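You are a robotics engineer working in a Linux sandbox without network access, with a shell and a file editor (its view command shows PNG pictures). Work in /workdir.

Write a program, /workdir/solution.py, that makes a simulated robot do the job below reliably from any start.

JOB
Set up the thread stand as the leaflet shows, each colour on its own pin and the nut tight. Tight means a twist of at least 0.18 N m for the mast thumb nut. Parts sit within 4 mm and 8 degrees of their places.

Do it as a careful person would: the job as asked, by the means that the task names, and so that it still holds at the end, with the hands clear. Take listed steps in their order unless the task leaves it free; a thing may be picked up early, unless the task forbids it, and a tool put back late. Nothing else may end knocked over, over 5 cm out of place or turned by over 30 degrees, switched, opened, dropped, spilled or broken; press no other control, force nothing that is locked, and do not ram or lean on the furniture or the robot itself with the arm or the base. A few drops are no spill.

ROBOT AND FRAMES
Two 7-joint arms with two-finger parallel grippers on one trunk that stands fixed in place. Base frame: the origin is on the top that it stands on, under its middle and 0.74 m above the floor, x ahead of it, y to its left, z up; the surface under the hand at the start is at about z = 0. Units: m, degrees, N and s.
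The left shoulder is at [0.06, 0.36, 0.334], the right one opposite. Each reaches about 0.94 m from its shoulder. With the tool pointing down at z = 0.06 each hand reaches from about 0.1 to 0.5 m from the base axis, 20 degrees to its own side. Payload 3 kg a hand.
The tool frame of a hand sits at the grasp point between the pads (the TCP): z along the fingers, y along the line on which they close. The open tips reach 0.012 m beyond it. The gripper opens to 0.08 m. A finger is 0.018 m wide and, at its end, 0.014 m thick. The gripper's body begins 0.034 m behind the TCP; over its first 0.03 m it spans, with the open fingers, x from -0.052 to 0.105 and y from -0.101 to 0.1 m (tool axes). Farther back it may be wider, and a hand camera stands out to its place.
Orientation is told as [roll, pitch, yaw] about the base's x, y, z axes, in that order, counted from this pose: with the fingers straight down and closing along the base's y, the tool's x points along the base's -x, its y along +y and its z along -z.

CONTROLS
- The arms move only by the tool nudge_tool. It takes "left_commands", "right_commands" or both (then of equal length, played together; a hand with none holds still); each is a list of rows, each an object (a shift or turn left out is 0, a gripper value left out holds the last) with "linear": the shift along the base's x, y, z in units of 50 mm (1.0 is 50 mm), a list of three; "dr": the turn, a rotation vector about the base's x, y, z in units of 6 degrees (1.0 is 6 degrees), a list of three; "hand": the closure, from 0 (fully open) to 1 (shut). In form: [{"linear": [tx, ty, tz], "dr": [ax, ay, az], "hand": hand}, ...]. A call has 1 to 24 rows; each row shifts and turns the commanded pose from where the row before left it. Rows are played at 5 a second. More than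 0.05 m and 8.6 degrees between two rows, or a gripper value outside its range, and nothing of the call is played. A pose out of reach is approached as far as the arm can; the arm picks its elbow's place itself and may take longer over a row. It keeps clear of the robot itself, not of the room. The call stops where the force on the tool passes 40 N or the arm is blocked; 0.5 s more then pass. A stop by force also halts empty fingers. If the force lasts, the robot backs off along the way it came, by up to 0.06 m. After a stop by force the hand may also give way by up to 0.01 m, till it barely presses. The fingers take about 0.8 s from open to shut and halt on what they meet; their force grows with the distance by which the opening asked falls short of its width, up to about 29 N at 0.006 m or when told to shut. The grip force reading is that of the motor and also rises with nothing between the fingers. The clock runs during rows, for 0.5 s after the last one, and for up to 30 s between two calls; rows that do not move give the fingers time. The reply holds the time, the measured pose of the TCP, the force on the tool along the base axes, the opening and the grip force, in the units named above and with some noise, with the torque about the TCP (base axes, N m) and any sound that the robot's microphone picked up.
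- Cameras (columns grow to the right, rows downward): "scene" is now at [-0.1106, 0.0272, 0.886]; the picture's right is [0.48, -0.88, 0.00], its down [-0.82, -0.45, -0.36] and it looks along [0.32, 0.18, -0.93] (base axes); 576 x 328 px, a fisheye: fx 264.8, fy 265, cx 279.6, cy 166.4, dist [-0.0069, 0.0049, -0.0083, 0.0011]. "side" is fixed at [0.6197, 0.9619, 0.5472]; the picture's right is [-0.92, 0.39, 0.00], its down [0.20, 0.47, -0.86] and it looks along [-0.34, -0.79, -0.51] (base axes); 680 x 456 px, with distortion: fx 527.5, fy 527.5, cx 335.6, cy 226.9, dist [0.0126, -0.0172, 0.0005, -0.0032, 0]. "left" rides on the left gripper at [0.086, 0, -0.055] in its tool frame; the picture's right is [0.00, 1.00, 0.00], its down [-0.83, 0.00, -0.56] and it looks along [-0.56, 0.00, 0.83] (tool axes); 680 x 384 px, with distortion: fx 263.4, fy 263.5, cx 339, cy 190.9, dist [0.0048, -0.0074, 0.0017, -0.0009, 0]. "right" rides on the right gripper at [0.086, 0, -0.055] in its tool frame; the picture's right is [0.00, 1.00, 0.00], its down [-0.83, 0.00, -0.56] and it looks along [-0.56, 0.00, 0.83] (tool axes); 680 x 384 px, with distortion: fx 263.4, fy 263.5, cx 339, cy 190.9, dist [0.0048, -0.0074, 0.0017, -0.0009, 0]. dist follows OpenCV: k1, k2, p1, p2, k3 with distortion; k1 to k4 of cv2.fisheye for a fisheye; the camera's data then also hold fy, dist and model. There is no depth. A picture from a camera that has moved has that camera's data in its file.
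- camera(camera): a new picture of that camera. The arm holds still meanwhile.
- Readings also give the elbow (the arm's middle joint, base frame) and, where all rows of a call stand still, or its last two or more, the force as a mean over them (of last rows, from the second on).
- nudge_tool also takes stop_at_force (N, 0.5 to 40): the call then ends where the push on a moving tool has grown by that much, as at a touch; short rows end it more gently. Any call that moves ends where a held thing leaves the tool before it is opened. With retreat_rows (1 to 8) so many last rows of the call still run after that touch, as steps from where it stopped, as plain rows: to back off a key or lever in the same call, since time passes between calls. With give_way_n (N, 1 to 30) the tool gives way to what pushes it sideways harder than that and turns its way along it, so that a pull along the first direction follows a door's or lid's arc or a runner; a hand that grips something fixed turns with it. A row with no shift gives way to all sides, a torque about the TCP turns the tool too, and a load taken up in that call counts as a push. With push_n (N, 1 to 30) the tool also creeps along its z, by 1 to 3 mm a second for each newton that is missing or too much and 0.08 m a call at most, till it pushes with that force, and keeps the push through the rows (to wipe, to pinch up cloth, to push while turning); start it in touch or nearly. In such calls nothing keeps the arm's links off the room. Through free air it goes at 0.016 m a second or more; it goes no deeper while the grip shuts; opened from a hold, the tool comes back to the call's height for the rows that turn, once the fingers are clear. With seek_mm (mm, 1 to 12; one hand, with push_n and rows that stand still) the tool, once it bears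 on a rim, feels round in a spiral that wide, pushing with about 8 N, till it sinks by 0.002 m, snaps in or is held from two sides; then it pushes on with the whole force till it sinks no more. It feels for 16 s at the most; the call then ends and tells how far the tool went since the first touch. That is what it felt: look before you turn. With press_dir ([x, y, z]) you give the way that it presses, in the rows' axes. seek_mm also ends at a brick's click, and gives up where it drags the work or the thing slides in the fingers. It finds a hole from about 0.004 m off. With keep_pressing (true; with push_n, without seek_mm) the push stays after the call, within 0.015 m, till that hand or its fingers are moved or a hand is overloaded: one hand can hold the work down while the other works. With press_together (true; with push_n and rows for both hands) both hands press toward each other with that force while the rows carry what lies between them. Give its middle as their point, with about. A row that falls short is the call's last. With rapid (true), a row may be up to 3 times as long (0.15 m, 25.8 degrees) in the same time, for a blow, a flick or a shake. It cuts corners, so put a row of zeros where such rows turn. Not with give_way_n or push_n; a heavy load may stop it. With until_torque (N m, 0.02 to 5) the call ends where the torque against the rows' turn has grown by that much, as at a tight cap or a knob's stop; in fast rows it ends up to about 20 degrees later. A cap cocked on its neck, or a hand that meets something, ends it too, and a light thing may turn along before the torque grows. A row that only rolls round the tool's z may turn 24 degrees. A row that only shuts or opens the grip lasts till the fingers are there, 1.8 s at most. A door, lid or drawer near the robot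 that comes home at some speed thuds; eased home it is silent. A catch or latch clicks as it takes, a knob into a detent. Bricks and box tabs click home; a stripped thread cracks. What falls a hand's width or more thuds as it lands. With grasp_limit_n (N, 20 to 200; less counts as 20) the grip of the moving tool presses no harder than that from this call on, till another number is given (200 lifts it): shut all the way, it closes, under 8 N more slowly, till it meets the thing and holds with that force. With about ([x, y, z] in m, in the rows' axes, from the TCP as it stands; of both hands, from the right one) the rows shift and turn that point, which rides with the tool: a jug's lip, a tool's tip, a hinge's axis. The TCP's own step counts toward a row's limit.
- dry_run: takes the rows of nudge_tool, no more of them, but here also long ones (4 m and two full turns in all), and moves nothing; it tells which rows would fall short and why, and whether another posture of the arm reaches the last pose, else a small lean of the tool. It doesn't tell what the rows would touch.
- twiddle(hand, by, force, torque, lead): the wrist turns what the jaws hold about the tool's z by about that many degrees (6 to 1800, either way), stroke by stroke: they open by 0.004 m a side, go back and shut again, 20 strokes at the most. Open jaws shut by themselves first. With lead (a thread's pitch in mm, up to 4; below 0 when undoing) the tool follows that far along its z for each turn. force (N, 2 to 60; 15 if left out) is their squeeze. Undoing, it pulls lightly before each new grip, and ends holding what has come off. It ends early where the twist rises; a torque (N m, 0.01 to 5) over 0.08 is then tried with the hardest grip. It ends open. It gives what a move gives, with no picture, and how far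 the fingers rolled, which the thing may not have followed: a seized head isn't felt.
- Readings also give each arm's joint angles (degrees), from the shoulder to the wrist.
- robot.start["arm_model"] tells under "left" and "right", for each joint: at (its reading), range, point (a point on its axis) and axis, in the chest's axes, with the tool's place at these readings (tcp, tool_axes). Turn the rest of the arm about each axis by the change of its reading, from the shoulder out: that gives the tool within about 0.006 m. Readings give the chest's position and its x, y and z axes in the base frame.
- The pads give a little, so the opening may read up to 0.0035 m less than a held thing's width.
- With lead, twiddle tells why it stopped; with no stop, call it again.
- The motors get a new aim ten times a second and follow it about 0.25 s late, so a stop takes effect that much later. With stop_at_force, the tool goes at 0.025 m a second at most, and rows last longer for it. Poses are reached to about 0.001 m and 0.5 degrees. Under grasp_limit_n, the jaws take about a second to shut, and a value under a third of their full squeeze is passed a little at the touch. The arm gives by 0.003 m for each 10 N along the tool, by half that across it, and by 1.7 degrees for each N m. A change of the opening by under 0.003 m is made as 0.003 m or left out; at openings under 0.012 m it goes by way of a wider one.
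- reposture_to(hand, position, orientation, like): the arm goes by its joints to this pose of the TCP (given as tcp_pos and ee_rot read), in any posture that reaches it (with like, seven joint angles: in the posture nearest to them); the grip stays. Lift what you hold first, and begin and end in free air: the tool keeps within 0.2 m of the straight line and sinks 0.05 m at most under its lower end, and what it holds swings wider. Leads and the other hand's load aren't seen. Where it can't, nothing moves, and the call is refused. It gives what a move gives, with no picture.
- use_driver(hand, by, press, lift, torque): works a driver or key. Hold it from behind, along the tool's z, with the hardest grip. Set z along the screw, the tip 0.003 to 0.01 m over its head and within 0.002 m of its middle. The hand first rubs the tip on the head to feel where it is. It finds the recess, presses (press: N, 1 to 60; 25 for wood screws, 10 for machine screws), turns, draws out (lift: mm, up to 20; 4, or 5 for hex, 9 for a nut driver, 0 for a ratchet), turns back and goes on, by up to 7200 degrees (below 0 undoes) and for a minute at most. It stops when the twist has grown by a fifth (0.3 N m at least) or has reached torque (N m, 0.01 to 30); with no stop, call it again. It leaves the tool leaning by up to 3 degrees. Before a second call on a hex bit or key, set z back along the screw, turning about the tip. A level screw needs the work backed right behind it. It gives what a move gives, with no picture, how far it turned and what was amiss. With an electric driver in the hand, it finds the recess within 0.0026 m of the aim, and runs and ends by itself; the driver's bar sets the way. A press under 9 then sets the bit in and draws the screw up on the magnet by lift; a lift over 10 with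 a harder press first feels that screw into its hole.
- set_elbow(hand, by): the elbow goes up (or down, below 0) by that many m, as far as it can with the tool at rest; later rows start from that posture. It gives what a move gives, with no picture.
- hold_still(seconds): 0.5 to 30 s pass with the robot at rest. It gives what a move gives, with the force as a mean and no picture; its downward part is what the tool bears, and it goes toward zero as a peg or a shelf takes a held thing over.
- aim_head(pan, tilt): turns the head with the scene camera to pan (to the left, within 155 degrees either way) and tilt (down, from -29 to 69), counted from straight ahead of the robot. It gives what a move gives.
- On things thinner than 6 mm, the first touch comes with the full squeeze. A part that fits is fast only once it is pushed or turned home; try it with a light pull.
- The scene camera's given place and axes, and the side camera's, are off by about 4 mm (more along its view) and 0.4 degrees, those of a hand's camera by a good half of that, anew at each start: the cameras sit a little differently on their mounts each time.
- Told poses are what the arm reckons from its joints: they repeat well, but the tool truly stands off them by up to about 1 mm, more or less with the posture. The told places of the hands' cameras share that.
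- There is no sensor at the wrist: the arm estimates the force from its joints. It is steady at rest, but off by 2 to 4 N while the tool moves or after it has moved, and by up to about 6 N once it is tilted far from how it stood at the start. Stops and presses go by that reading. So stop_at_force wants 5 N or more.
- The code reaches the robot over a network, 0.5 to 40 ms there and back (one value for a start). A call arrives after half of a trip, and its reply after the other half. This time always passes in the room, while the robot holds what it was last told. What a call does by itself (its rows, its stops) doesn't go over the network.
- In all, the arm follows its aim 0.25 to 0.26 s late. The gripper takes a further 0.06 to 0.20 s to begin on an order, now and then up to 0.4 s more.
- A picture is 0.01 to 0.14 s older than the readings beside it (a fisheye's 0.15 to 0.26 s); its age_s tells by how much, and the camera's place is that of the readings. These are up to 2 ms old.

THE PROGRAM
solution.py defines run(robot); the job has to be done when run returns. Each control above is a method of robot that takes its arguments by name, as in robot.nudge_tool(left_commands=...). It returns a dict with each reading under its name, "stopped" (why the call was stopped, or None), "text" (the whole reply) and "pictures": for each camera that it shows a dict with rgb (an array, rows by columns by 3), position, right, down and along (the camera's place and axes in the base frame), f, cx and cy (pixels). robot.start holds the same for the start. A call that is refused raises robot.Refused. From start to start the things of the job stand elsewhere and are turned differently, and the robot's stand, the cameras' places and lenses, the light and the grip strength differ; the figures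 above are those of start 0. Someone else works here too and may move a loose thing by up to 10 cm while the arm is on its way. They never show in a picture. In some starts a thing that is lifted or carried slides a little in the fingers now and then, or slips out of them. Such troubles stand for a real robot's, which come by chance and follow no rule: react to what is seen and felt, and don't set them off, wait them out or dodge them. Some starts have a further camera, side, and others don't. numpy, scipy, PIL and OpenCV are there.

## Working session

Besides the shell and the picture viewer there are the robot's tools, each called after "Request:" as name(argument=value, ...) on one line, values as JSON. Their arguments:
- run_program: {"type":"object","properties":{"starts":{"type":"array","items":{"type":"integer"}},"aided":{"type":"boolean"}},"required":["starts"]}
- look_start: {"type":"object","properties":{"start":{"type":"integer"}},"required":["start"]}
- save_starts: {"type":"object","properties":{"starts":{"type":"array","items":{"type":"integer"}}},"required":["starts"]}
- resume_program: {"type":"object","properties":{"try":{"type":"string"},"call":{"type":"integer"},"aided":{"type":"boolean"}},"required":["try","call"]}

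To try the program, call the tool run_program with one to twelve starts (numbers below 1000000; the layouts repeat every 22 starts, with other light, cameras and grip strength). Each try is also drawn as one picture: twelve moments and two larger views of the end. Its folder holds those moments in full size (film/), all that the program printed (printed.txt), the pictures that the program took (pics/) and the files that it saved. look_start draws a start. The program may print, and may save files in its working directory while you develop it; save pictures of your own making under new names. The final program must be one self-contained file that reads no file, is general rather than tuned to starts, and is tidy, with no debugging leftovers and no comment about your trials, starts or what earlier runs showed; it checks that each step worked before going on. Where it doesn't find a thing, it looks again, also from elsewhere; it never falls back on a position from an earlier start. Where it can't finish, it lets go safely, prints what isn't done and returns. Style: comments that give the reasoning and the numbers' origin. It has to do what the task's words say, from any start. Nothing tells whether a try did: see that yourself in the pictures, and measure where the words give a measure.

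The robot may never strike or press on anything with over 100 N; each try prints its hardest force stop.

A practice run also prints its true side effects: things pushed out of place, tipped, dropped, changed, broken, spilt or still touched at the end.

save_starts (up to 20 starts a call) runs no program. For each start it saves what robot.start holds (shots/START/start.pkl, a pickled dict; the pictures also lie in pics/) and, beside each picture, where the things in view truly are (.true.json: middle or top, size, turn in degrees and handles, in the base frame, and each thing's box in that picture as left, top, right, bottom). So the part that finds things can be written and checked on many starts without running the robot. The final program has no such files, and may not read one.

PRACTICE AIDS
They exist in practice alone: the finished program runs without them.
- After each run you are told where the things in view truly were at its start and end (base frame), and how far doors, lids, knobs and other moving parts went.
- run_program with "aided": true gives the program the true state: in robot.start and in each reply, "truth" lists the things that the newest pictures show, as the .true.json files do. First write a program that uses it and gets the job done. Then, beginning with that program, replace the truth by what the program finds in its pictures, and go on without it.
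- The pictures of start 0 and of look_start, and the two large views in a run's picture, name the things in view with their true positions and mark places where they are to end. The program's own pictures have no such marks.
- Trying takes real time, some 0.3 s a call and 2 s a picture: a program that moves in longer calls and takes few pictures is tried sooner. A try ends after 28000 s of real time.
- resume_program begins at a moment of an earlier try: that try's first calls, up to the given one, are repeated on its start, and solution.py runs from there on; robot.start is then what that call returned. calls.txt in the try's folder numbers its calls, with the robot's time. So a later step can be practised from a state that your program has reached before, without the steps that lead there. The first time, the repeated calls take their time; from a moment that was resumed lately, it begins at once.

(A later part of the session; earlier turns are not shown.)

Request:
run_program(starts=[91,72,73,74,75,76,77,78], aided=true)

```text
start 91: the program ran to its end; ended at 1354 s after 652 calls; force stops 1, the hardest at 40 N; side effects: none; picture: runs/030_start91/film.png
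truly, at the start (base frame, m): thread stand base middle [0.355, -0.05, 0.045], turned -90.0 degrees; cone pad middle [0.253, -0.212, 0.013], turned -90.0 degrees; cone holder middle [0.42, -0.21, 0.033], turned -90.0 degrees; overlock cone middle [0.376, 0.242, 0.067], turned 177.0 degrees; cone pad middle [0.22, -0.299, 0.013], turned 140.0 degrees; cone holder middle [0.426, -0.331, 0.033], turned -109.0 degrees; overlock cone middle [0.263, 0.218, 0.067], turned -90.0 degrees; cone pad middle [0.212, -0.398, 0.012], turned 111.0 degrees; cone holder middle [0.437, -0.403, 0.033], turned 147.0 degrees; overlock cone middle [0.117, 0.118, 0.059], turned 107.0 degrees; cone pad middle [0.34, -0.212, 0.013], turned -90.0 degrees; cone holder middle [0.485, -0.26, 0.033], turned -90.0 degrees; overlock cone middle [0.45, 0.109, 0.067], turned 61.0 degrees; square mast middle [0.483, -0.345, 0.118], turned -90.0 degrees; thread guide arm middle [0.32, 0.31, 0.018], turned 0.0 degrees; thread guide arm middle [0.32, 0.36, 0.018], turned 0.0 degrees
truly, at the end (base frame, m): thread stand base middle [0.355, -0.05, 0.045], turned -90.0 degrees; cone pad middle [0.297, -0.107, 0.019], turned -80.0 degrees; cone holder middle [0.297, 0.009, 0.049], turned -61.0 degrees; overlock cone middle [0.413, 0.008, 0.083], turned 157.0 degrees; cone pad middle [0.413, 0.008, 0.019], turned 91.0 degrees; cone holder middle [0.413, 0.008, 0.049], turned -79.0 degrees; overlock cone middle [0.414, -0.109, 0.083], turned -31.0 degrees; cone pad middle [0.413, -0.108, 0.019], turned 29.0 degrees; cone holder middle [0.414, -0.108, 0.049], turned 127.0 degrees; overlock cone middle [0.297, 0.008, 0.083], turned 44.0 degrees; cone pad middle [0.297, 0.008, 0.019], turned -60.0 degrees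; cone holder middle [0.297, -0.108, 0.049], turned -60.0 degrees; overlock cone middle [0.297, -0.108, 0.083], turned -62.0 degrees; square mast middle [0.355, -0.05, 0.124], turned -44.0 degrees; thread guide arm middle [0.355, -0.05, 0.193], turned -44.0 degrees; thread guide arm middle [0.355, -0.05, 0.217], turned -134.0 degrees
[  76.7   34 c53 p16] survey 18 parts
[ 749.4  121 c381 p78] Once more: the cone has slipped out of the fingers.
[ 761.7  121 c391 p80] A picture is left out: the left arm finds no way there
[1026.5  171 c518 p102] Once more: the nut has slipped out of the fingers.
[1102.5  179 c557 p109] Once more: things have changed round a nut.
[1354.3  182 c611 p118] The thread stand is set up, and its nut is tight.
[1354.3  182 c611 p118] END

start 72: the program ran to its end; ended at 1295 s after 634 calls; force stops 0; side effects: none; picture: runs/030_start72/film.png
truly, at the start (base frame, m): thread stand base middle [0.356, -0.004, 0.045], turned -91.0 degrees; cone pad middle [0.168, -0.212, 0.005], turned -93.0 degrees; cone holder middle [0.42, -0.16, 0.033], turned -90.0 degrees; overlock cone middle [0.357, 0.172, 0.067], turned -90.0 degrees; cone pad middle [0.253, -0.25, 0.013], turned -90.0 degrees; cone holder middle [0.459, -0.23, 0.033], turned -18.0 degrees; overlock cone middle [0.132, 0.241, 0.059], turned -128.0 degrees; cone pad middle [0.253, -0.338, 0.013], turned -90.0 degrees; cone holder middle [0.431, -0.309, 0.033], turned 168.0 degrees; overlock cone middle [0.264, 0.194, 0.067], turned -76.0 degrees; cone pad middle [0.34, -0.162, 0.013], turned -90.0 degrees; cone holder middle [0.34, -0.344, 0.033], turned -179.0 degrees; overlock cone middle [0.444, 0.197, 0.067], turned -161.0 degrees; square mast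 middle [0.483, -0.295, 0.118], turned -90.0 degrees; thread guide arm middle [0.32, 0.36, 0.018], turned 0.0 degrees; thread guide arm middle [0.32, 0.41, 0.018], turned 0.0 degrees
truly, at the end (base frame, m): thread stand base middle [0.356, -0.004, 0.045], turned -91.0 degrees; cone pad middle [0.416, 0.053, 0.019], turned -54.0 degrees; cone holder middle [0.299, 0.056, 0.049], turned -61.0 degrees; overlock cone middle [0.416, 0.053, 0.083], turned -98.0 degrees; cone pad middle [0.298, -0.061, 0.019], turned -71.0 degrees; cone holder middle [0.298, -0.061, 0.049], turned 11.0 degrees; overlock cone middle [0.413, -0.063, 0.083], turned 171.0 degrees; cone pad middle [0.413, -0.063, 0.019], turned -125.0 degrees; cone holder middle [0.413, -0.063, 0.049], turned -112.0 degrees; overlock cone middle [0.299, 0.055, 0.083], turned -87.0 degrees; cone pad middle [0.3, 0.056, 0.019], turned -63.0 degrees; cone holder middle [0.416, 0.054, 0.049], turned -150.0 degrees; overlock cone middle [0.298, -0.061, 0.083], turned 78.0 degrees; square mast middle [0.356, -0.004, 0.124], turned -45.0 degrees; thread guide arm middle [0.356, -0.004, 0.217], turned -137.0 degrees; thread guide arm middle [0.356, -0.004, 0.193], turned -46.0 degrees
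[  75.7   32 c54 p16] survey 18 parts
[1002.6  137 c519 p101] Once more: a nut is not where it was.
[1294.7  141 c595 p112] The thread stand is set up, and its nut is tight.
[1294.7  141 c595 p112] END

start 73: the program ran to its end; ended at 188 s after 78 calls; force stops 0; side effects: none; picture: runs/030_start73/film.png
truly, at the start (base frame, m): thread stand base middle [0.384, -0.145, 0.045], turned -88.0 degrees; cone pad middle [0.253, -0.312, 0.013], turned -90.0 degrees; cone holder middle [0.42, -0.31, 0.033], turned -90.0 degrees; overlock cone middle [0.455, 0.098, 0.067], turned 127.0 degrees; cone pad middle [0.253, -0.4, 0.013], turned -90.0 degrees; cone holder middle [0.415, -0.39, 0.033], turned -90.0 degrees; overlock cone middle [0.145, 0.149, 0.059], turned -105.0 degrees; cone pad middle [0.157, -0.465, 0.005], turned 135.0 degrees; cone holder middle [0.474, -0.509, 0.033], turned -89.0 degrees; overlock cone middle [0.138, 0.022, 0.059], turned -169.0 degrees; cone pad middle [0.34, -0.312, 0.013], turned -90.0 degrees; cone holder middle [0.485, -0.36, 0.033], turned -90.0 degrees; overlock cone middle [0.357, 0.118, 0.067], turned -90.0 degrees; square mast middle [0.483, -0.445, 0.118], turned -90.0 degrees; thread guide arm middle [0.32, 0.21, 0.018], turned 0.0 degrees; thread guide arm middle [0.32, 0.26, 0.018], turned 0.0 degrees
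truly, at the end (base frame, m): thread stand base middle [0.384, -0.145, 0.045], turned -88.0 degrees; cone pad middle [0.253, -0.312, 0.013], turned -90.0 degrees; cone holder middle [0.42, -0.31, 0.033], turned -90.0 degrees; overlock cone middle [0.455, 0.098, 0.067], turned 127.0 degrees; cone pad middle [0.253, -0.4, 0.013], turned -90.0 degrees; cone holder middle [0.415, -0.39, 0.033], turned -90.0 degrees; overlock cone middle [0.145, 0.149, 0.059], turned -105.0 degrees; cone pad middle [0.157, -0.465, 0.005], turned 135.0 degrees; cone holder middle [0.474, -0.509, 0.033], turned -89.0 degrees; overlock cone middle [0.138, 0.022, 0.059], turned -169.0 degrees; cone pad middle [0.34, -0.312, 0.013], turned -90.0 degrees; cone holder middle [0.485, -0.36, 0.033], turned -90.0 degrees; overlock cone middle [0.357, 0.118, 0.067], turned -90.0 degrees; square mast middle [0.483, -0.445, 0.118], turned -90.0 degrees; thread guide arm middle [0.32, 0.21, 0.018], turned 0.0 degrees; thread guide arm middle [0.32, 0.26, 0.018], turned 0.0 degrees
[  67.2   19 c47 p14] A picture is left out: the left arm finds no way there
[  67.2   26 c47 p14] A picture is left out: the left arm finds no way there
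[ 119.9  140 c70 p22] A picture is left out: the right arm finds no way there
[ 121.1  140 c72 p23] A picture is left out: the right arm finds no way there
[ 124.9  187 c75 p24] survey 15 parts
[ 157.7  205 c77 p24] Once more: the left arm finds no way there.
[ 157.7  222 c77 p24] Once more: the left arm finds no way there.
[ 157.7  241 c77 p24] Once more: the left arm finds no way there.
[ 157.7  259 c77 p24] Once more: the left arm finds no way there.
[ 157.7  277 c77 p24] Once more: the left arm finds no way there.
[ 157.7  294 c77 p24] Once more: the left arm finds no way there.
[ 157.7  312 c77 p24] Once more: the left arm finds no way there.
[ 157.7  333 c77 p24] Once more: the left arm finds no way there.
[ 157.7  351 c77 p24] Once more: the left arm finds no way there.
[ 157.7  369 c77 p24] Once more: the left arm finds no way there.
[ 157.7  387 c77 p24] Once more: the left arm finds no way there.
[ 157.7  406 c77 p24] Once more: the left arm finds no way there.
[ 157.7  424 c77 p24] Once more: the left arm finds no way there.
[ 157.7  442 c77 p24] Once more: the left arm finds no way there.
[ 157.7  459 c77 p24] Once more: the left arm finds no way there.
[ 157.7  479 c77 p24] Once more: the left arm finds no way there.
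[ 157.7  498 c77 p24] Once more: the left arm finds no way there.
[ 157.7  514 c77 p24] Once more: the left arm finds no way there.
[ 157.7  532 c77 p24] Once more: the left arm finds no way there.
[ 157.7  549 c77 p24] Once more: the left arm finds no way there.
[ 157.7  570 c77 p24] Once more: the left arm finds no way there.
[ 157.7  587 c77 p24] Once more: the left arm finds no way there.
[ 157.7  587 c77 p24] Stopping: the tries are used up.
[ 188.4  587 c78 p24] Not done: pad for black, pad for white, pad for green, pad for khaki, holder for black, holder for white, holder for green, holder for khaki, mast, black, white, green, khaki, lower guide arm, spacer, upper guide arm, nut, tightening the nut.
[ 188.4  587 c78 p24] END

start 74: the program ran to its end; ended at 1152 s after 676 calls; force stops 0; side effects: ts arm1 is still touched; picture: runs/030_start74/film.png
truly, at the start (base frame, m): thread stand base middle [0.352, -0.145, 0.045], turned -91.0 degrees; cone pad middle [0.253, -0.312, 0.013], turned -90.0 degrees; cone holder middle [0.42, -0.31, 0.033], turned -90.0 degrees; overlock cone middle [0.394, 0.009, 0.067], turned -171.0 degrees; cone pad middle [0.253, -0.4, 0.013], turned -90.0 degrees; cone holder middle [0.415, -0.39, 0.033], turned -90.0 degrees; overlock cone middle [0.263, 0.118, 0.067], turned -90.0 degrees; cone pad middle [0.14, -0.52, 0.005], turned 34.0 degrees; cone holder middle [0.451, -0.503, 0.033], turned 149.0 degrees; overlock cone middle [0.141, 0.053, 0.059], turned 106.0 degrees; cone pad middle [0.34, -0.312, 0.013], turned -90.0 degrees; cone holder middle [0.485, -0.36, 0.033], turned -90.0 degrees; overlock cone middle [0.44, 0.136, 0.067], turned -153.0 degrees; square mast middle [0.483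, -0.445, 0.118], turned -90.0 degrees; thread guide arm middle [0.32, 0.21, 0.018], turned 0.0 degrees; thread guide arm middle [0.32, 0.26, 0.018], turned 0.0 degrees
truly, at the end (base frame, m): thread stand base middle [0.352, -0.145, 0.045], turned -91.0 degrees; cone pad middle [0.293, -0.202, 0.019], turned -70.0 degrees; cone holder middle [0.296, -0.086, 0.049], turned -51.0 degrees; overlock cone middle [0.411, -0.088, 0.083], turned -152.0 degrees; cone pad middle [0.411, -0.088, 0.019], turned -101.0 degrees; cone holder middle [0.41, -0.088, 0.049], turned -41.0 degrees; overlock cone middle [0.41, -0.205, 0.083], turned -111.0 degrees; cone pad middle [0.41, -0.204, 0.019], turned 97.0 degrees; cone holder middle [0.409, -0.204, 0.049], turned -152.0 degrees; overlock cone middle [0.294, -0.086, 0.083], turned -155.0 degrees; cone pad middle [0.294, -0.086, 0.019], turned -13.0 degrees; cone holder middle [0.294, -0.201, 0.049], turned -72.0 degrees; overlock cone middle [0.293, -0.201, 0.083], turned 87.0 degrees; square mast middle [0.352, -0.145, 0.124], turned -46.0 degrees; thread guide arm middle [0.352, -0.144, 0.193], turned -46.0 degrees; thread guide arm middle [0.38, 0.5, 0.295], turned -180.0 degrees
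[  76.5   38 c55 p16] survey 18 parts
[ 920.5  134 c476 p95] The upper guide arm has met the rim of its seat.
[ 932.2  134 c484 p96] The upper guide arm has met the rim of its seat.
[ 943.7  134 c492 p97] The upper guide arm has met the rim of its seat.
[ 952.1  134 c498 p98] The upper guide arm has met the rim of its seat.
[ 959.8  134 c504 p99] The upper guide arm has met the rim of its seat.
[ 967.6  135 c510 p100] The upper guide arm has met the rim of its seat.
[ 980.0  135 c519 p101] The upper guide arm has met the rim of its seat.
[ 981.5  135 c520 p101] Once more: the upper guide arm does not go on.
[ 999.3  135 c533 p103] The upper guide arm has met the rim of its seat.
[1010.9  135 c541 p104] The upper guide arm has met the rim of its seat.
[1022.6  135 c549 p105] The upper guide arm has met the rim of its seat.
[1030.9  135 c555 p106] The upper guide arm has met the rim of its seat.
[1038.7  136 c561 p107] The upper guide arm has met the rim of its seat.
[1051.2  136 c570 p108] The upper guide arm has met the rim of its seat.
[1064.1  136 c579 p109] The upper guide arm has met the rim of its seat.
[1065.5  136 c580 p109] Once more: the upper guide arm does not go on.
[1083.0  136 c593 p111] The upper guide arm has met the rim of its seat.
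[1094.5  136 c601 p112] The upper guide arm has met the rim of its seat.
[1106.0  136 c609 p113] The upper guide arm has met the rim of its seat.
[1114.3  137 c615 p114] The upper guide arm has met the rim of its seat.
[1122.2  137 c621 p115] The upper guide arm has met the rim of its seat.
[1133.3  137 c629 p116] The upper guide arm has met the rim of its seat.
[1144.9  137 c637 p117] The upper guide arm has met the rim of its seat.
[1146.3  137 c638 p117] Once more: the upper guide arm does not go on.
[1146.3  137 c638 p117] Stopping: there is nowhere to put the guide arm.
[1146.3  137 c638 p117] At the end: there is nowhere to put the guide arm.
[1152.4  137 c642 p117] Not done: upper guide arm, nut, tightening the nut.
[1152.4  137 c642 p117] END

start 75: the program ran to its end; ended at 1155 s after 583 calls; force stops 0; side effects: none; picture: runs/030_start75/film.png
truly, at the start (base frame, m): thread stand base middle [0.369, 0.149, 0.045], turned -91.0 degrees; cone pad middle [0.253, -0.012, 0.013], turned -90.0 degrees; cone holder middle [0.42, -0.01, 0.033], turned -90.0 degrees; overlock cone middle [0.375, 0.306, 0.067], turned 4.0 degrees; cone pad middle [0.253, -0.1, 0.013], turned -90.0 degrees; cone holder middle [0.415, -0.09, 0.033], turned -90.0 degrees; overlock cone middle [0.222, 0.422, 0.067], turned -17.0 degrees; cone pad middle [0.148, -0.216, 0.005], turned -91.0 degrees; cone holder middle [0.415, -0.185, 0.033], turned -90.0 degrees; overlock cone middle [0.276, 0.321, 0.067], turned -1.0 degrees; cone pad middle [0.34, -0.012, 0.013], turned -90.0 degrees; cone holder middle [0.335, -0.104, 0.033], turned -160.0 degrees; overlock cone middle [0.472, 0.363, 0.067], turned 48.0 degrees; square mast middle [0.483, -0.145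, 0.118], turned -90.0 degrees; thread guide arm middle [0.325, 0.509, 0.018], turned -1.0 degrees; thread guide arm middle [0.325, 0.559, 0.018], turned -1.0 degrees
truly, at the end (base frame, m): thread stand base middle [0.369, 0.149, 0.045], turned -91.0 degrees; cone pad middle [0.428, 0.206, 0.019], turned -42.0 degrees; cone holder middle [0.31, 0.092, 0.049], turned -71.0 degrees; overlock cone middle [0.429, 0.205, 0.083], turned -48.0 degrees; cone pad middle [0.31, 0.092, 0.019], turned -72.0 degrees; cone holder middle [0.312, 0.209, 0.049], turned -94.0 degrees; overlock cone middle [0.426, 0.089, 0.083], turned -80.0 degrees; cone pad middle [0.426, 0.09, 0.019], turned -33.0 degrees; cone holder middle [0.426, 0.09, 0.049], turned -51.0 degrees; overlock cone middle [0.312, 0.21, 0.083], turned 118.0 degrees; cone pad middle [0.312, 0.209, 0.019], turned -2.0 degrees; cone holder middle [0.428, 0.206, 0.049], turned -141.0 degrees; overlock cone middle [0.31, 0.093, 0.083], turned 97.0 degrees; square mast middle [0.369, 0.149, 0.124], turned -45.0 degrees; thread guide arm middle [0.369, 0.149, 0.217], turned 44.0 degrees; thread guide arm middle [0.369, 0.149, 0.193], turned -46.0 degrees
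[  82.4   40 c58 p16] survey 18 parts
[ 134.2   47 c71 p18] Once more: the pad has slipped out of the fingers.
[ 780.7  129 c411 p85] Once more: the right arm is kept from going there.
[1154.6  137 c548 p110] The thread stand is set up, and its nut is tight.
[1154.6  137 c548 p110] END

start 76: the program ran to its end; ended at 1427 s after 737 calls; force stops 0; side effects: none; picture: runs/030_start76/film.png
truly, at the start (base frame, m): thread stand base middle [0.267, -0.055, 0.045], turned 180.0 degrees; cone pad middle [0.253, -0.212, 0.013], turned -90.0 degrees; cone holder middle [0.42, -0.21, 0.033], turned -90.0 degrees; overlock cone middle [0.378, 0.104, 0.067], turned 142.0 degrees; cone pad middle [0.217, -0.298, 0.013], turned 128.0 degrees; cone holder middle [0.415, -0.29, 0.033], turned -90.0 degrees; overlock cone middle [0.257, 0.24, 0.067], turned -156.0 degrees; cone pad middle [0.253, -0.388, 0.013], turned -90.0 degrees; cone holder middle [0.398, -0.375, 0.033], turned -117.0 degrees; overlock cone middle [0.089, 0.167, 0.059], turned 68.0 degrees; cone pad middle [0.337, -0.254, 0.013], turned -40.0 degrees; cone holder middle [0.485, -0.26, 0.033], turned -90.0 degrees; overlock cone middle [0.482, 0.201, 0.067], turned 22.0 degrees; square mast middle [0.483, -0.345, 0.118], turned -90.0 degrees; thread guide arm middle [0.32, 0.31, 0.018], turned 0.0 degrees; thread guide arm middle [0.32, 0.36, 0.018], turned 0.0 degrees
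truly, at the end (base frame, m): thread stand base middle [0.27, -0.057, 0.045], turned -179.0 degrees; cone pad middle [0.21, 0.0, 0.019], turned -89.0 degrees; cone holder middle [0.327, 0.003, 0.049], turned -58.0 degrees; overlock cone middle [0.329, -0.114, 0.083], turned 122.0 degrees; cone pad middle [0.329, -0.113, 0.019], turned 115.0 degrees; cone holder middle [0.211, 0.0, 0.049], turned -48.0 degrees; overlock cone middle [0.213, -0.117, 0.083], turned 66.0 degrees; cone pad middle [0.213, -0.116, 0.019], turned -43.0 degrees; cone holder middle [0.214, -0.116, 0.049], turned -166.0 degrees; overlock cone middle [0.328, 0.003, 0.083], turned 103.0 degrees; cone pad middle [0.325, 0.002, 0.019], turned -6.0 degrees; cone holder middle [0.329, -0.114, 0.049], turned -59.0 degrees; overlock cone middle [0.211, 0.0, 0.083], turned 3.0 degrees; square mast middle [0.27, -0.057, 0.124], turned -43.0 degrees; thread guide arm middle [0.269, -0.057, 0.193], turned -134.0 degrees; thread guide arm middle [0.269, -0.057, 0.217], turned -41.0 degrees
[ 139.2  217 c88 p28] survey 17 parts
[ 754.3  295 c406 p97] Once more: the right arm finds no way there.
[ 763.0  302 c408 p97] Once more: the right arm finds no way there.
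[ 966.6  321 c522 p117] The spacer has met the rim of its seat.
[ 979.1  321 c531 p118] The spacer has met the rim of its seat.
[ 987.3  321 c537 p119] The spacer has met the rim of its seat.
[ 999.4  321 c546 p120] The spacer has met the rim of its seat.
[1007.4  321 c552 p121] The spacer has met the rim of its seat.
[1014.7  321 c558 p122] The spacer has met the rim of its seat.
[1118.2  326 c621 p134] Once more: a nut is not where it was.
[1240.1  331 c682 p143] The nut has met the rim of its seat.
[1421.9  331 c696 p145] Once more: the guide arm is not where it was.
[1427.1  331 c700 p145] The thread stand is set up, and its nut is tight.
[1427.1  331 c700 p145] END

start 77: the program ran to its end; ended at 1273 s after 621 calls; force stops 0; side effects: none; picture: runs/030_start77/film.png
truly, at the start (base frame, m): thread stand base middle [0.412, -0.005, 0.045], turned 1.0 degrees; cone pad middle [0.253, -0.162, 0.013], turned -90.0 degrees; cone holder middle [0.42, -0.16, 0.033], turned -90.0 degrees; overlock cone middle [0.429, 0.163, 0.067], turned -92.0 degrees; cone pad middle [0.228, -0.241, 0.013], turned -180.0 degrees; cone holder middle [0.404, -0.247, 0.033], turned -40.0 degrees; overlock cone middle [0.295, 0.262, 0.067], turned 156.0 degrees; cone pad middle [0.253, -0.338, 0.013], turned -90.0 degrees; cone holder middle [0.396, -0.33, 0.033], turned 44.0 degrees; overlock cone middle [0.157, 0.186, 0.059], turned -48.0 degrees; cone pad middle [0.34, -0.162, 0.013], turned -90.0 degrees; cone holder middle [0.485, -0.21, 0.033], turned -90.0 degrees; overlock cone middle [0.418, 0.268, 0.067], turned -125.0 degrees; square mast middle [0.483, -0.295, 0.118], turned -90.0 degrees; thread guide arm middle [0.32, 0.36, 0.018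], turned 0.0 degrees; thread guide arm middle [0.32, 0.41, 0.018], turned 0.0 degrees
truly, at the end (base frame, m): thread stand base middle [0.412, -0.005, 0.045], turned 1.0 degrees; cone pad middle [0.471, -0.062, 0.019], turned -69.0 degrees; cone holder middle [0.471, -0.062, 0.049], turned -79.0 degrees; overlock cone middle [0.353, 0.052, 0.083], turned -104.0 degrees; cone pad middle [0.353, 0.053, 0.019], turned -140.0 degrees; cone holder middle [0.355, -0.063, 0.049], turned -5.0 degrees; overlock cone middle [0.47, 0.053, 0.083], turned -114.0 degrees; cone pad middle [0.469, 0.054, 0.019], turned -154.0 degrees; cone holder middle [0.47, 0.054, 0.049], turned 65.0 degrees; overlock cone middle [0.353, -0.063, 0.083], turned -86.0 degrees; cone pad middle [0.355, -0.064, 0.019], turned -77.0 degrees; cone holder middle [0.354, 0.052, 0.049], turned -49.0 degrees; overlock cone middle [0.471, -0.063, 0.083], turned -174.0 degrees; square mast middle [0.412, -0.005, 0.124], turned -43.0 degrees; thread guide arm middle [0.412, -0.005, 0.217], turned 136.0 degrees; thread guide arm middle [0.412, -0.005, 0.193], turned 46.0 degrees
[  78.1   35 c53 p16] survey 18 parts
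[ 742.9  122 c376 p78] Once more: the cone has slipped out of the fingers.
[ 757.5  122 c387 p80] A picture is left out: the left arm finds no way there
[ 783.8  127 c400 p82] Once more: the cone has slipped out of the fingers.
[ 796.0  127 c410 p84] A picture is left out: the left arm finds no way there
[1088.9  143 c566 p111] The nut has met the rim of its seat.
[1273.5  144 c583 p113] The thread stand is set up, and its nut is tight.
[1273.5  144 c583 p113] END

start 78: the program ran to its end; ended at 1151 s after 557 calls; force stops 0; side effects: none; picture: runs/030_start78/film.png
truly, at the start (base frame, m): thread stand base middle [0.366, 0.059, 0.045], turned -91.0 degrees; cone pad middle [0.213, -0.109, 0.013], turned -102.0 degrees; cone holder middle [0.42, -0.11, 0.033], turned -90.0 degrees; overlock cone middle [0.446, 0.349, 0.067], turned -12.0 degrees; cone pad middle [0.282, -0.288, 0.013], turned -178.0 degrees; cone holder middle [0.403, -0.198, 0.033], turned -146.0 degrees; overlock cone middle [0.25, 0.362, 0.067], turned 14.0 degrees; cone pad middle [0.139, -0.245, 0.005], turned 94.0 degrees; cone holder middle [0.415, -0.285, 0.033], turned -90.0 degrees; overlock cone middle [0.172, 0.266, 0.063], turned 55.0 degrees; cone pad middle [0.34, -0.112, 0.013], turned -90.0 degrees; cone holder middle [0.495, -0.119, 0.033], turned 13.0 degrees; overlock cone middle [0.445, 0.256, 0.067], turned -10.0 degrees; square mast middle [0.483, -0.245, 0.118], turned -90.0 degrees; thread guide arm middle [0.316, 0.43, 0.018], turned -3.0 degrees; thread guide arm middle [0.319, 0.479, 0.018], turned -3.0 degrees
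truly, at the end (base frame, m): thread stand base middle [0.366, 0.059, 0.045], turned -91.0 degrees; cone pad middle [0.308, 0.002, 0.019], turned -65.0 degrees; cone holder middle [0.308, 0.001, 0.049], turned -70.0 degrees; overlock cone middle [0.425, 0.116, 0.083], turned -42.0 degrees; cone pad middle [0.424, 0.115, 0.019], turned -126.0 degrees; cone holder middle [0.308, 0.117, 0.049], turned -106.0 degrees; overlock cone middle [0.424, -0.001, 0.083], turned -27.0 degrees; cone pad middle [0.423, 0.0, 0.019], turned 173.0 degrees; cone holder middle [0.424, 0.0, 0.049], turned -40.0 degrees; overlock cone middle [0.308, 0.117, 0.083], turned -165.0 degrees; cone pad middle [0.309, 0.117, 0.019], turned -68.0 degrees; cone holder middle [0.425, 0.116, 0.049], turned 32.0 degrees; overlock cone middle [0.307, 0.001, 0.083], turned -140.0 degrees; square mast middle [0.366, 0.059, 0.124], turned -47.0 degrees; thread guide arm middle [0.366, 0.059, 0.217], turned -137.0 degrees; thread guide arm middle [0.366, 0.059, 0.193], turned -47.0 degrees
[  72.9   37 c53 p16] survey 18 parts
[1150.7  128 c523 p103] The thread stand is set up, and its nut is tight.
[1150.7  128 c523 p103] END
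```

```bash
cd /workdir/dev; cat key.sh; head -75 ../runs/030_start73/log.txt | cut -c1-210 | tail -45
```

```text
#!/bin/bash
# key.sh RUN [from to] : key lines of a log;  ALL=1 for every line
f=$(ls -d /workdir/runs/$1* | head -1)/log.txt
awk -v a=${2:-0} -v b=${3:-99999} '{t=$0; sub(/^\[ */,"",t); t=t+0; if(t>=a&&t<=b) print}' $f | { if [ -n "$ALL" ]; then cat; else grep -v "\]   \|TRACK\|LOAD\|THREAD True\|SITS True\|SURVEY\|CAL"; fi; } | sed 's/  */ /g' | cut -c1-${W:-190}
[  37.2    2 c31 p9]   repos r 1.3s [356.5 -20.8 285.4] [-0.2  0.3  0. ] F[-0.3 -1.4 -0.5] gap 79.9 dq [  4.   1.  -5.   2. -17. -18.   7.] err 1.6 rooms [225. 244. 268.  52.] 
[  37.2    2 c32 p10]   look 10
[  39.4    2 c33 p10]   repos r 2.2s [ 357.4 -219.3  285. ] [-0.1 -0.1  0. ] F[ 0.5 -0.5 -0.2] gap 79.9 dq [-22. -24.  -2.  20.  -1.   4. -23.] err 1.0 rooms [136. 295. 305.  52.] 
[  39.4    2 c34 p11]   look 11
[  40.8    2 c35 p11]   repos r 1.4s [ 374.  -321.3  285.8] [ 0.1 -0.1  0. ] F[-1.8 -0.6 -1.1] gap 79.9 dq [-18.  -3.  -1.   2.  -0.   1. -18.] err 0.2 rooms [117. 427. 410.  52.] 
[  42.0    2 c36 p11]   repos r 1.2s [ 356.5 -419.3  285.1] [ 0.1 -0.1  0. ] F[ 0.  -2.   0.6] gap 79.9 dq [-18.  -3.  -0.   2.  -0.   1. -18.] err 0.5 rooms [105. 456. 396.  52.] 
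[  42.0    2 c37 p12]   look 12
[  42.0    3 c37 p12] CAL [-0.3 -6.6 -3. ] [-2.  -1.7  0.9] base [ 374.5 -146.2   -0.3] tilt 0.2 yaw 1.8 s0.77
[  42.0    3 c37 p12] CAL [ 0.4  4.  -4.5] [-0.3  0.9  1.8] base [ 385.7 -147.4    3.9] tilt 0.2 yaw 1.7 s0.77
[  55.2   13 c38 p12]   repos r 13.2s [ 360.3 -303.6  269.1] [ 0.  -0.5 20.2] F[ 0.  -3.4 -0.7] gap 79.9 dq [ 8.  1. 15.  1. 12. -3. -8.] err 0.3 rooms [104. 443. 398.  52.] 
[  56.4   13 c39 p12]   repos r 1.2s [ 323.  -200.4  241.6] [-0.2  0.  39.9] F[-0.9 -0.4 -0.2] gap 79.9 dq [ 8.  1. 15.  1. 12. -3. -8.] err 0.9 rooms [ 82. 347. 337.  52.] 
[  56.4   13 c40 p13]   look 13
[  58.1   13 c41 p13]   repos r 1.7s [ 313.9 -169.3  283.5] [ 1.4 -2.6 20.9] F[-1.2 -2.7 -0.5] gap 79.9 dq [ 29.  -0. -26.  -3. -20.   1.  40.] err 0.8 rooms [ 90. 342. 343.  52.] 
[  59.8   13 c42 p13]   repos r 1.7s [ 311.2 -145.6  284.9] [ 2.9 -1.2  0.9] F[-1.1 -2.1  0.5] gap 79.9 dq [ 29.  -0. -27.  -3. -21.   1.  40.] err 2.2 rooms [114. 329. 357.  52.] 
[  61.4   13 c43 p13]   repos r 1.6s [ 308.9 -120.   241.3] [ -0.1   0.  -19.9] F[-3.  -3.   0.4] gap 79.9 dq [ 27.   1. -24.  -2. -18.   1.  38.] err 4.1 rooms [ 71. 320. 379.  52.] 
[  61.4   13 c44 p14]   look 14
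[  61.4   13 c44 p14] CAL [ 3.3  3.4 -4.9] [2.8 1.5 1.8] base [ 383.  -143.9    3.4] tilt 0.5 yaw 1.7 s0.77
[  63.0   13 c45 p14]   repos r 1.6s [ 356.1 -235.8  212.4] [ -6.3  -2.1 -22.2] F[-1.3 -1.4  0.5] gap 79.9 dq [-19.   1.  -1.   3.  -7.   2. -12.] err 1.7 rooms [ 54. 350. 405.  52.] 
[  65.0   13 c46 p14]   repos r 2.0s [ 358.1 -353.5  187.2] [-12.6  -1.2 -24.6] F[-0.5 -2.2 -0.5] gap 79.9 dq [-21.   2.   0.   3.  -5.   1. -13.] err 3.4 rooms [ 29. 448. 484.  52.] 
[  67.2   13 c47 p14]   repos r 2.2s [ 380.3 -499.4  299.5] [ 0.   0.  -0.1] F[-0.1 -0.6  0.3] gap 79.9 dq [-29.  -7.   8. -12.  16.   7. -63.] err 0.3 rooms [ 40. 464. 491.  52.] 
[  67.2   19 c47 p14] >>> A picture is left out: the left arm finds no way there
[  67.2   26 c47 p14] >>> A picture is left out: the left arm finds no way there
[  67.2   26 c47 p14] CAL [-0.3 -6.6 -3. ] [-2.  -1.8  0.9] base [ 374.5 -146.2   -0.3] tilt 0.2 yaw 1.8 s0.77
[  98.5  139 c48 p14]   repos l 31.3s [351.9 518.4 290.5] [-7.6 -2.  14.4] F[ 0.8 -0.7  0.5] gap 79.9 dq [ 19.  -3. -11.   3. -17.   2.   5.] err 0.3 rooms [134. 466. 518.  52.] 
[  99.8  139 c49 p14]   repos l 1.3s [328.8 541.7 275.4] [-14.6  -3.7  29.6] F[0.9 0.3 0.8] gap 79.9 dq [ 19.  -3. -11.   3. -16.   1.   5.] err 1.5 rooms [ 96. 426. 489.  52.] 
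[ 101.3  139 c50 p14]   repos l 1.5s [314.  577.4 326.5] [-0.2 19.9 -0.2] F[-0.7 -0.7 -0.9] gap 79.9 dq [ 30.  -4. -30. -17.  16.  20.  25.] err 0.3 rooms [114. 395. 448.  52.] 
[ 101.3  139 c51 p15]   look 15
[ 103.0  139 c52 p15]   repos l 1.7s [333.6 463.8 326.9] [ 0.4 19.5  0.6] F[-0.5  0.8  0.4] gap 79.9 dq [-22.  -5.   5.   4.  -3.   6. -15.] err 3.8 rooms [ 99. 345. 427.  52.] 
[ 105.0  139 c53 p15]   repos l 2.0s [314.3 358.1 326.6] [ 0.1 19.9  0.1] F[ 1.5 -0.1 -0.3] gap 79.9 dq [-18.  -7.   2.   4.  -6.   7. -12.] err 2.9 rooms [ 57. 346. 415.  32.] 
[ 105.0  139 c54 p16]   look 16
[ 106.5  139 c55 p16]   repos l 1.5s [266.1 237.1 331.1] [17.7 25.9 -1.8] F[-0.5 -0.3 -0.1] gap 79.9 dq [-21.  -3.  -9.  -4.   3.   9. -20.] err 1.5 rooms [ 52. 338. 407.  16.] 
[ 107.8  139 c56 p16]   repos l 1.3s [321.3 137.9 297.2] [ 0.3 20.2 -0.2] F[-0.7  0.1  0. ] gap 79.9 dq [ -7.  20.   1.  -4. -13. -18. -17.] err 2.2 rooms [ 70. 348. 392.  52.] 
[ 107.8  139 c57 p17]   look 17
[ 109.2  139 c58 p17]   repos l 1.4s [390.9 138.4 285.2] [0.  0.2 0.2] F[-1.1  0.8  1.1] gap 79.9 dq [  3.  -1.  -5.   3.  -1. -23.   1.] err 1.6 rooms [131. 337. 390.  52.] 
[ 109.2  139 c59 p18]   look 18
[ 110.9  139 c60 p18]   repos l 1.7s [342.5 159.8 224.9] [ -1.3   9.3 -31. ] F[0.6 0.4 1.6] gap 79.9 dq [ 4. -2. -8.  6. -5.  4. 34.] err 0.6 rooms [ 91. 323. 403.  52.] 
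[ 112.5  139 c61 p18]   repos l 1.6s [390.7 358.4 285.1] [-0.2  0.   0. ] F[ 0.3  0.  -0.4] gap 79.9 dq [ 23. -12.  14.   4.   0.   3.   4.] err 2.2 rooms [ 88. 360. 424.  42.] 
[ 112.5  139 c62 p19]   look 19
[ 114.0  139 c63 p19]   repos l 1.5s [391.1 500.3 284.9] [-0.1  0.  -0.1] F[-0.4  0.4 -1.2] gap 79.9 dq [25.  7. -2. -4.  2. -4. 21.] err 2.8 rooms [ 89. 345. 415.  49.] 
[ 114.0  139 c64 p20]   look 20
[ 114.9  140 c65 p20]   repos l 0.9s [380.3 500.  299.3] [-0.1  0.  -0.1] F[-0.6  0.5 -0.2] gap 79.9 dq [ 2. -5. -0. -0. -2.  5.  3.] err 3.5 rooms [108. 353. 433.  52.] 
[ 116.9  140 c66 p20]   repos r 2.0s [ 321.2 -362.6  297.5] [-0.1 20.  -0.1] F[ 0.8 -1.8  0.2] gap 79.9 dq [ 8.  4. 15.  2. 18. 17. 12.] err 0.1 rooms [ 68. 415. 345.  52.] 
[ 116.9  140 c67 p21]   look 21
[ 118.4  140 c68 p21]   repos r 1.5s [ 339.6 -266.1  300.6] [ 0.4 18.6  0.5] F[ 0.1 -2.3 -0.6] gap 79.9 dq [ 28.   0. -11.  -4.  -1.  -3.  19.] err 3.1 rooms [ 73. 421. 306.  52.] 
[ 119.9  140 c69 p21]   repos r 1.5s [ 320.9 -162.4  297.3] [-0.1 19.9  0.1] F[ 0.1 -3.8  0.7] gap 79.9 dq [ 31.  -2. -14.  -4.  -3.  -3.  21.] err 2.3 rooms [105. 373. 244.  52.] 
```

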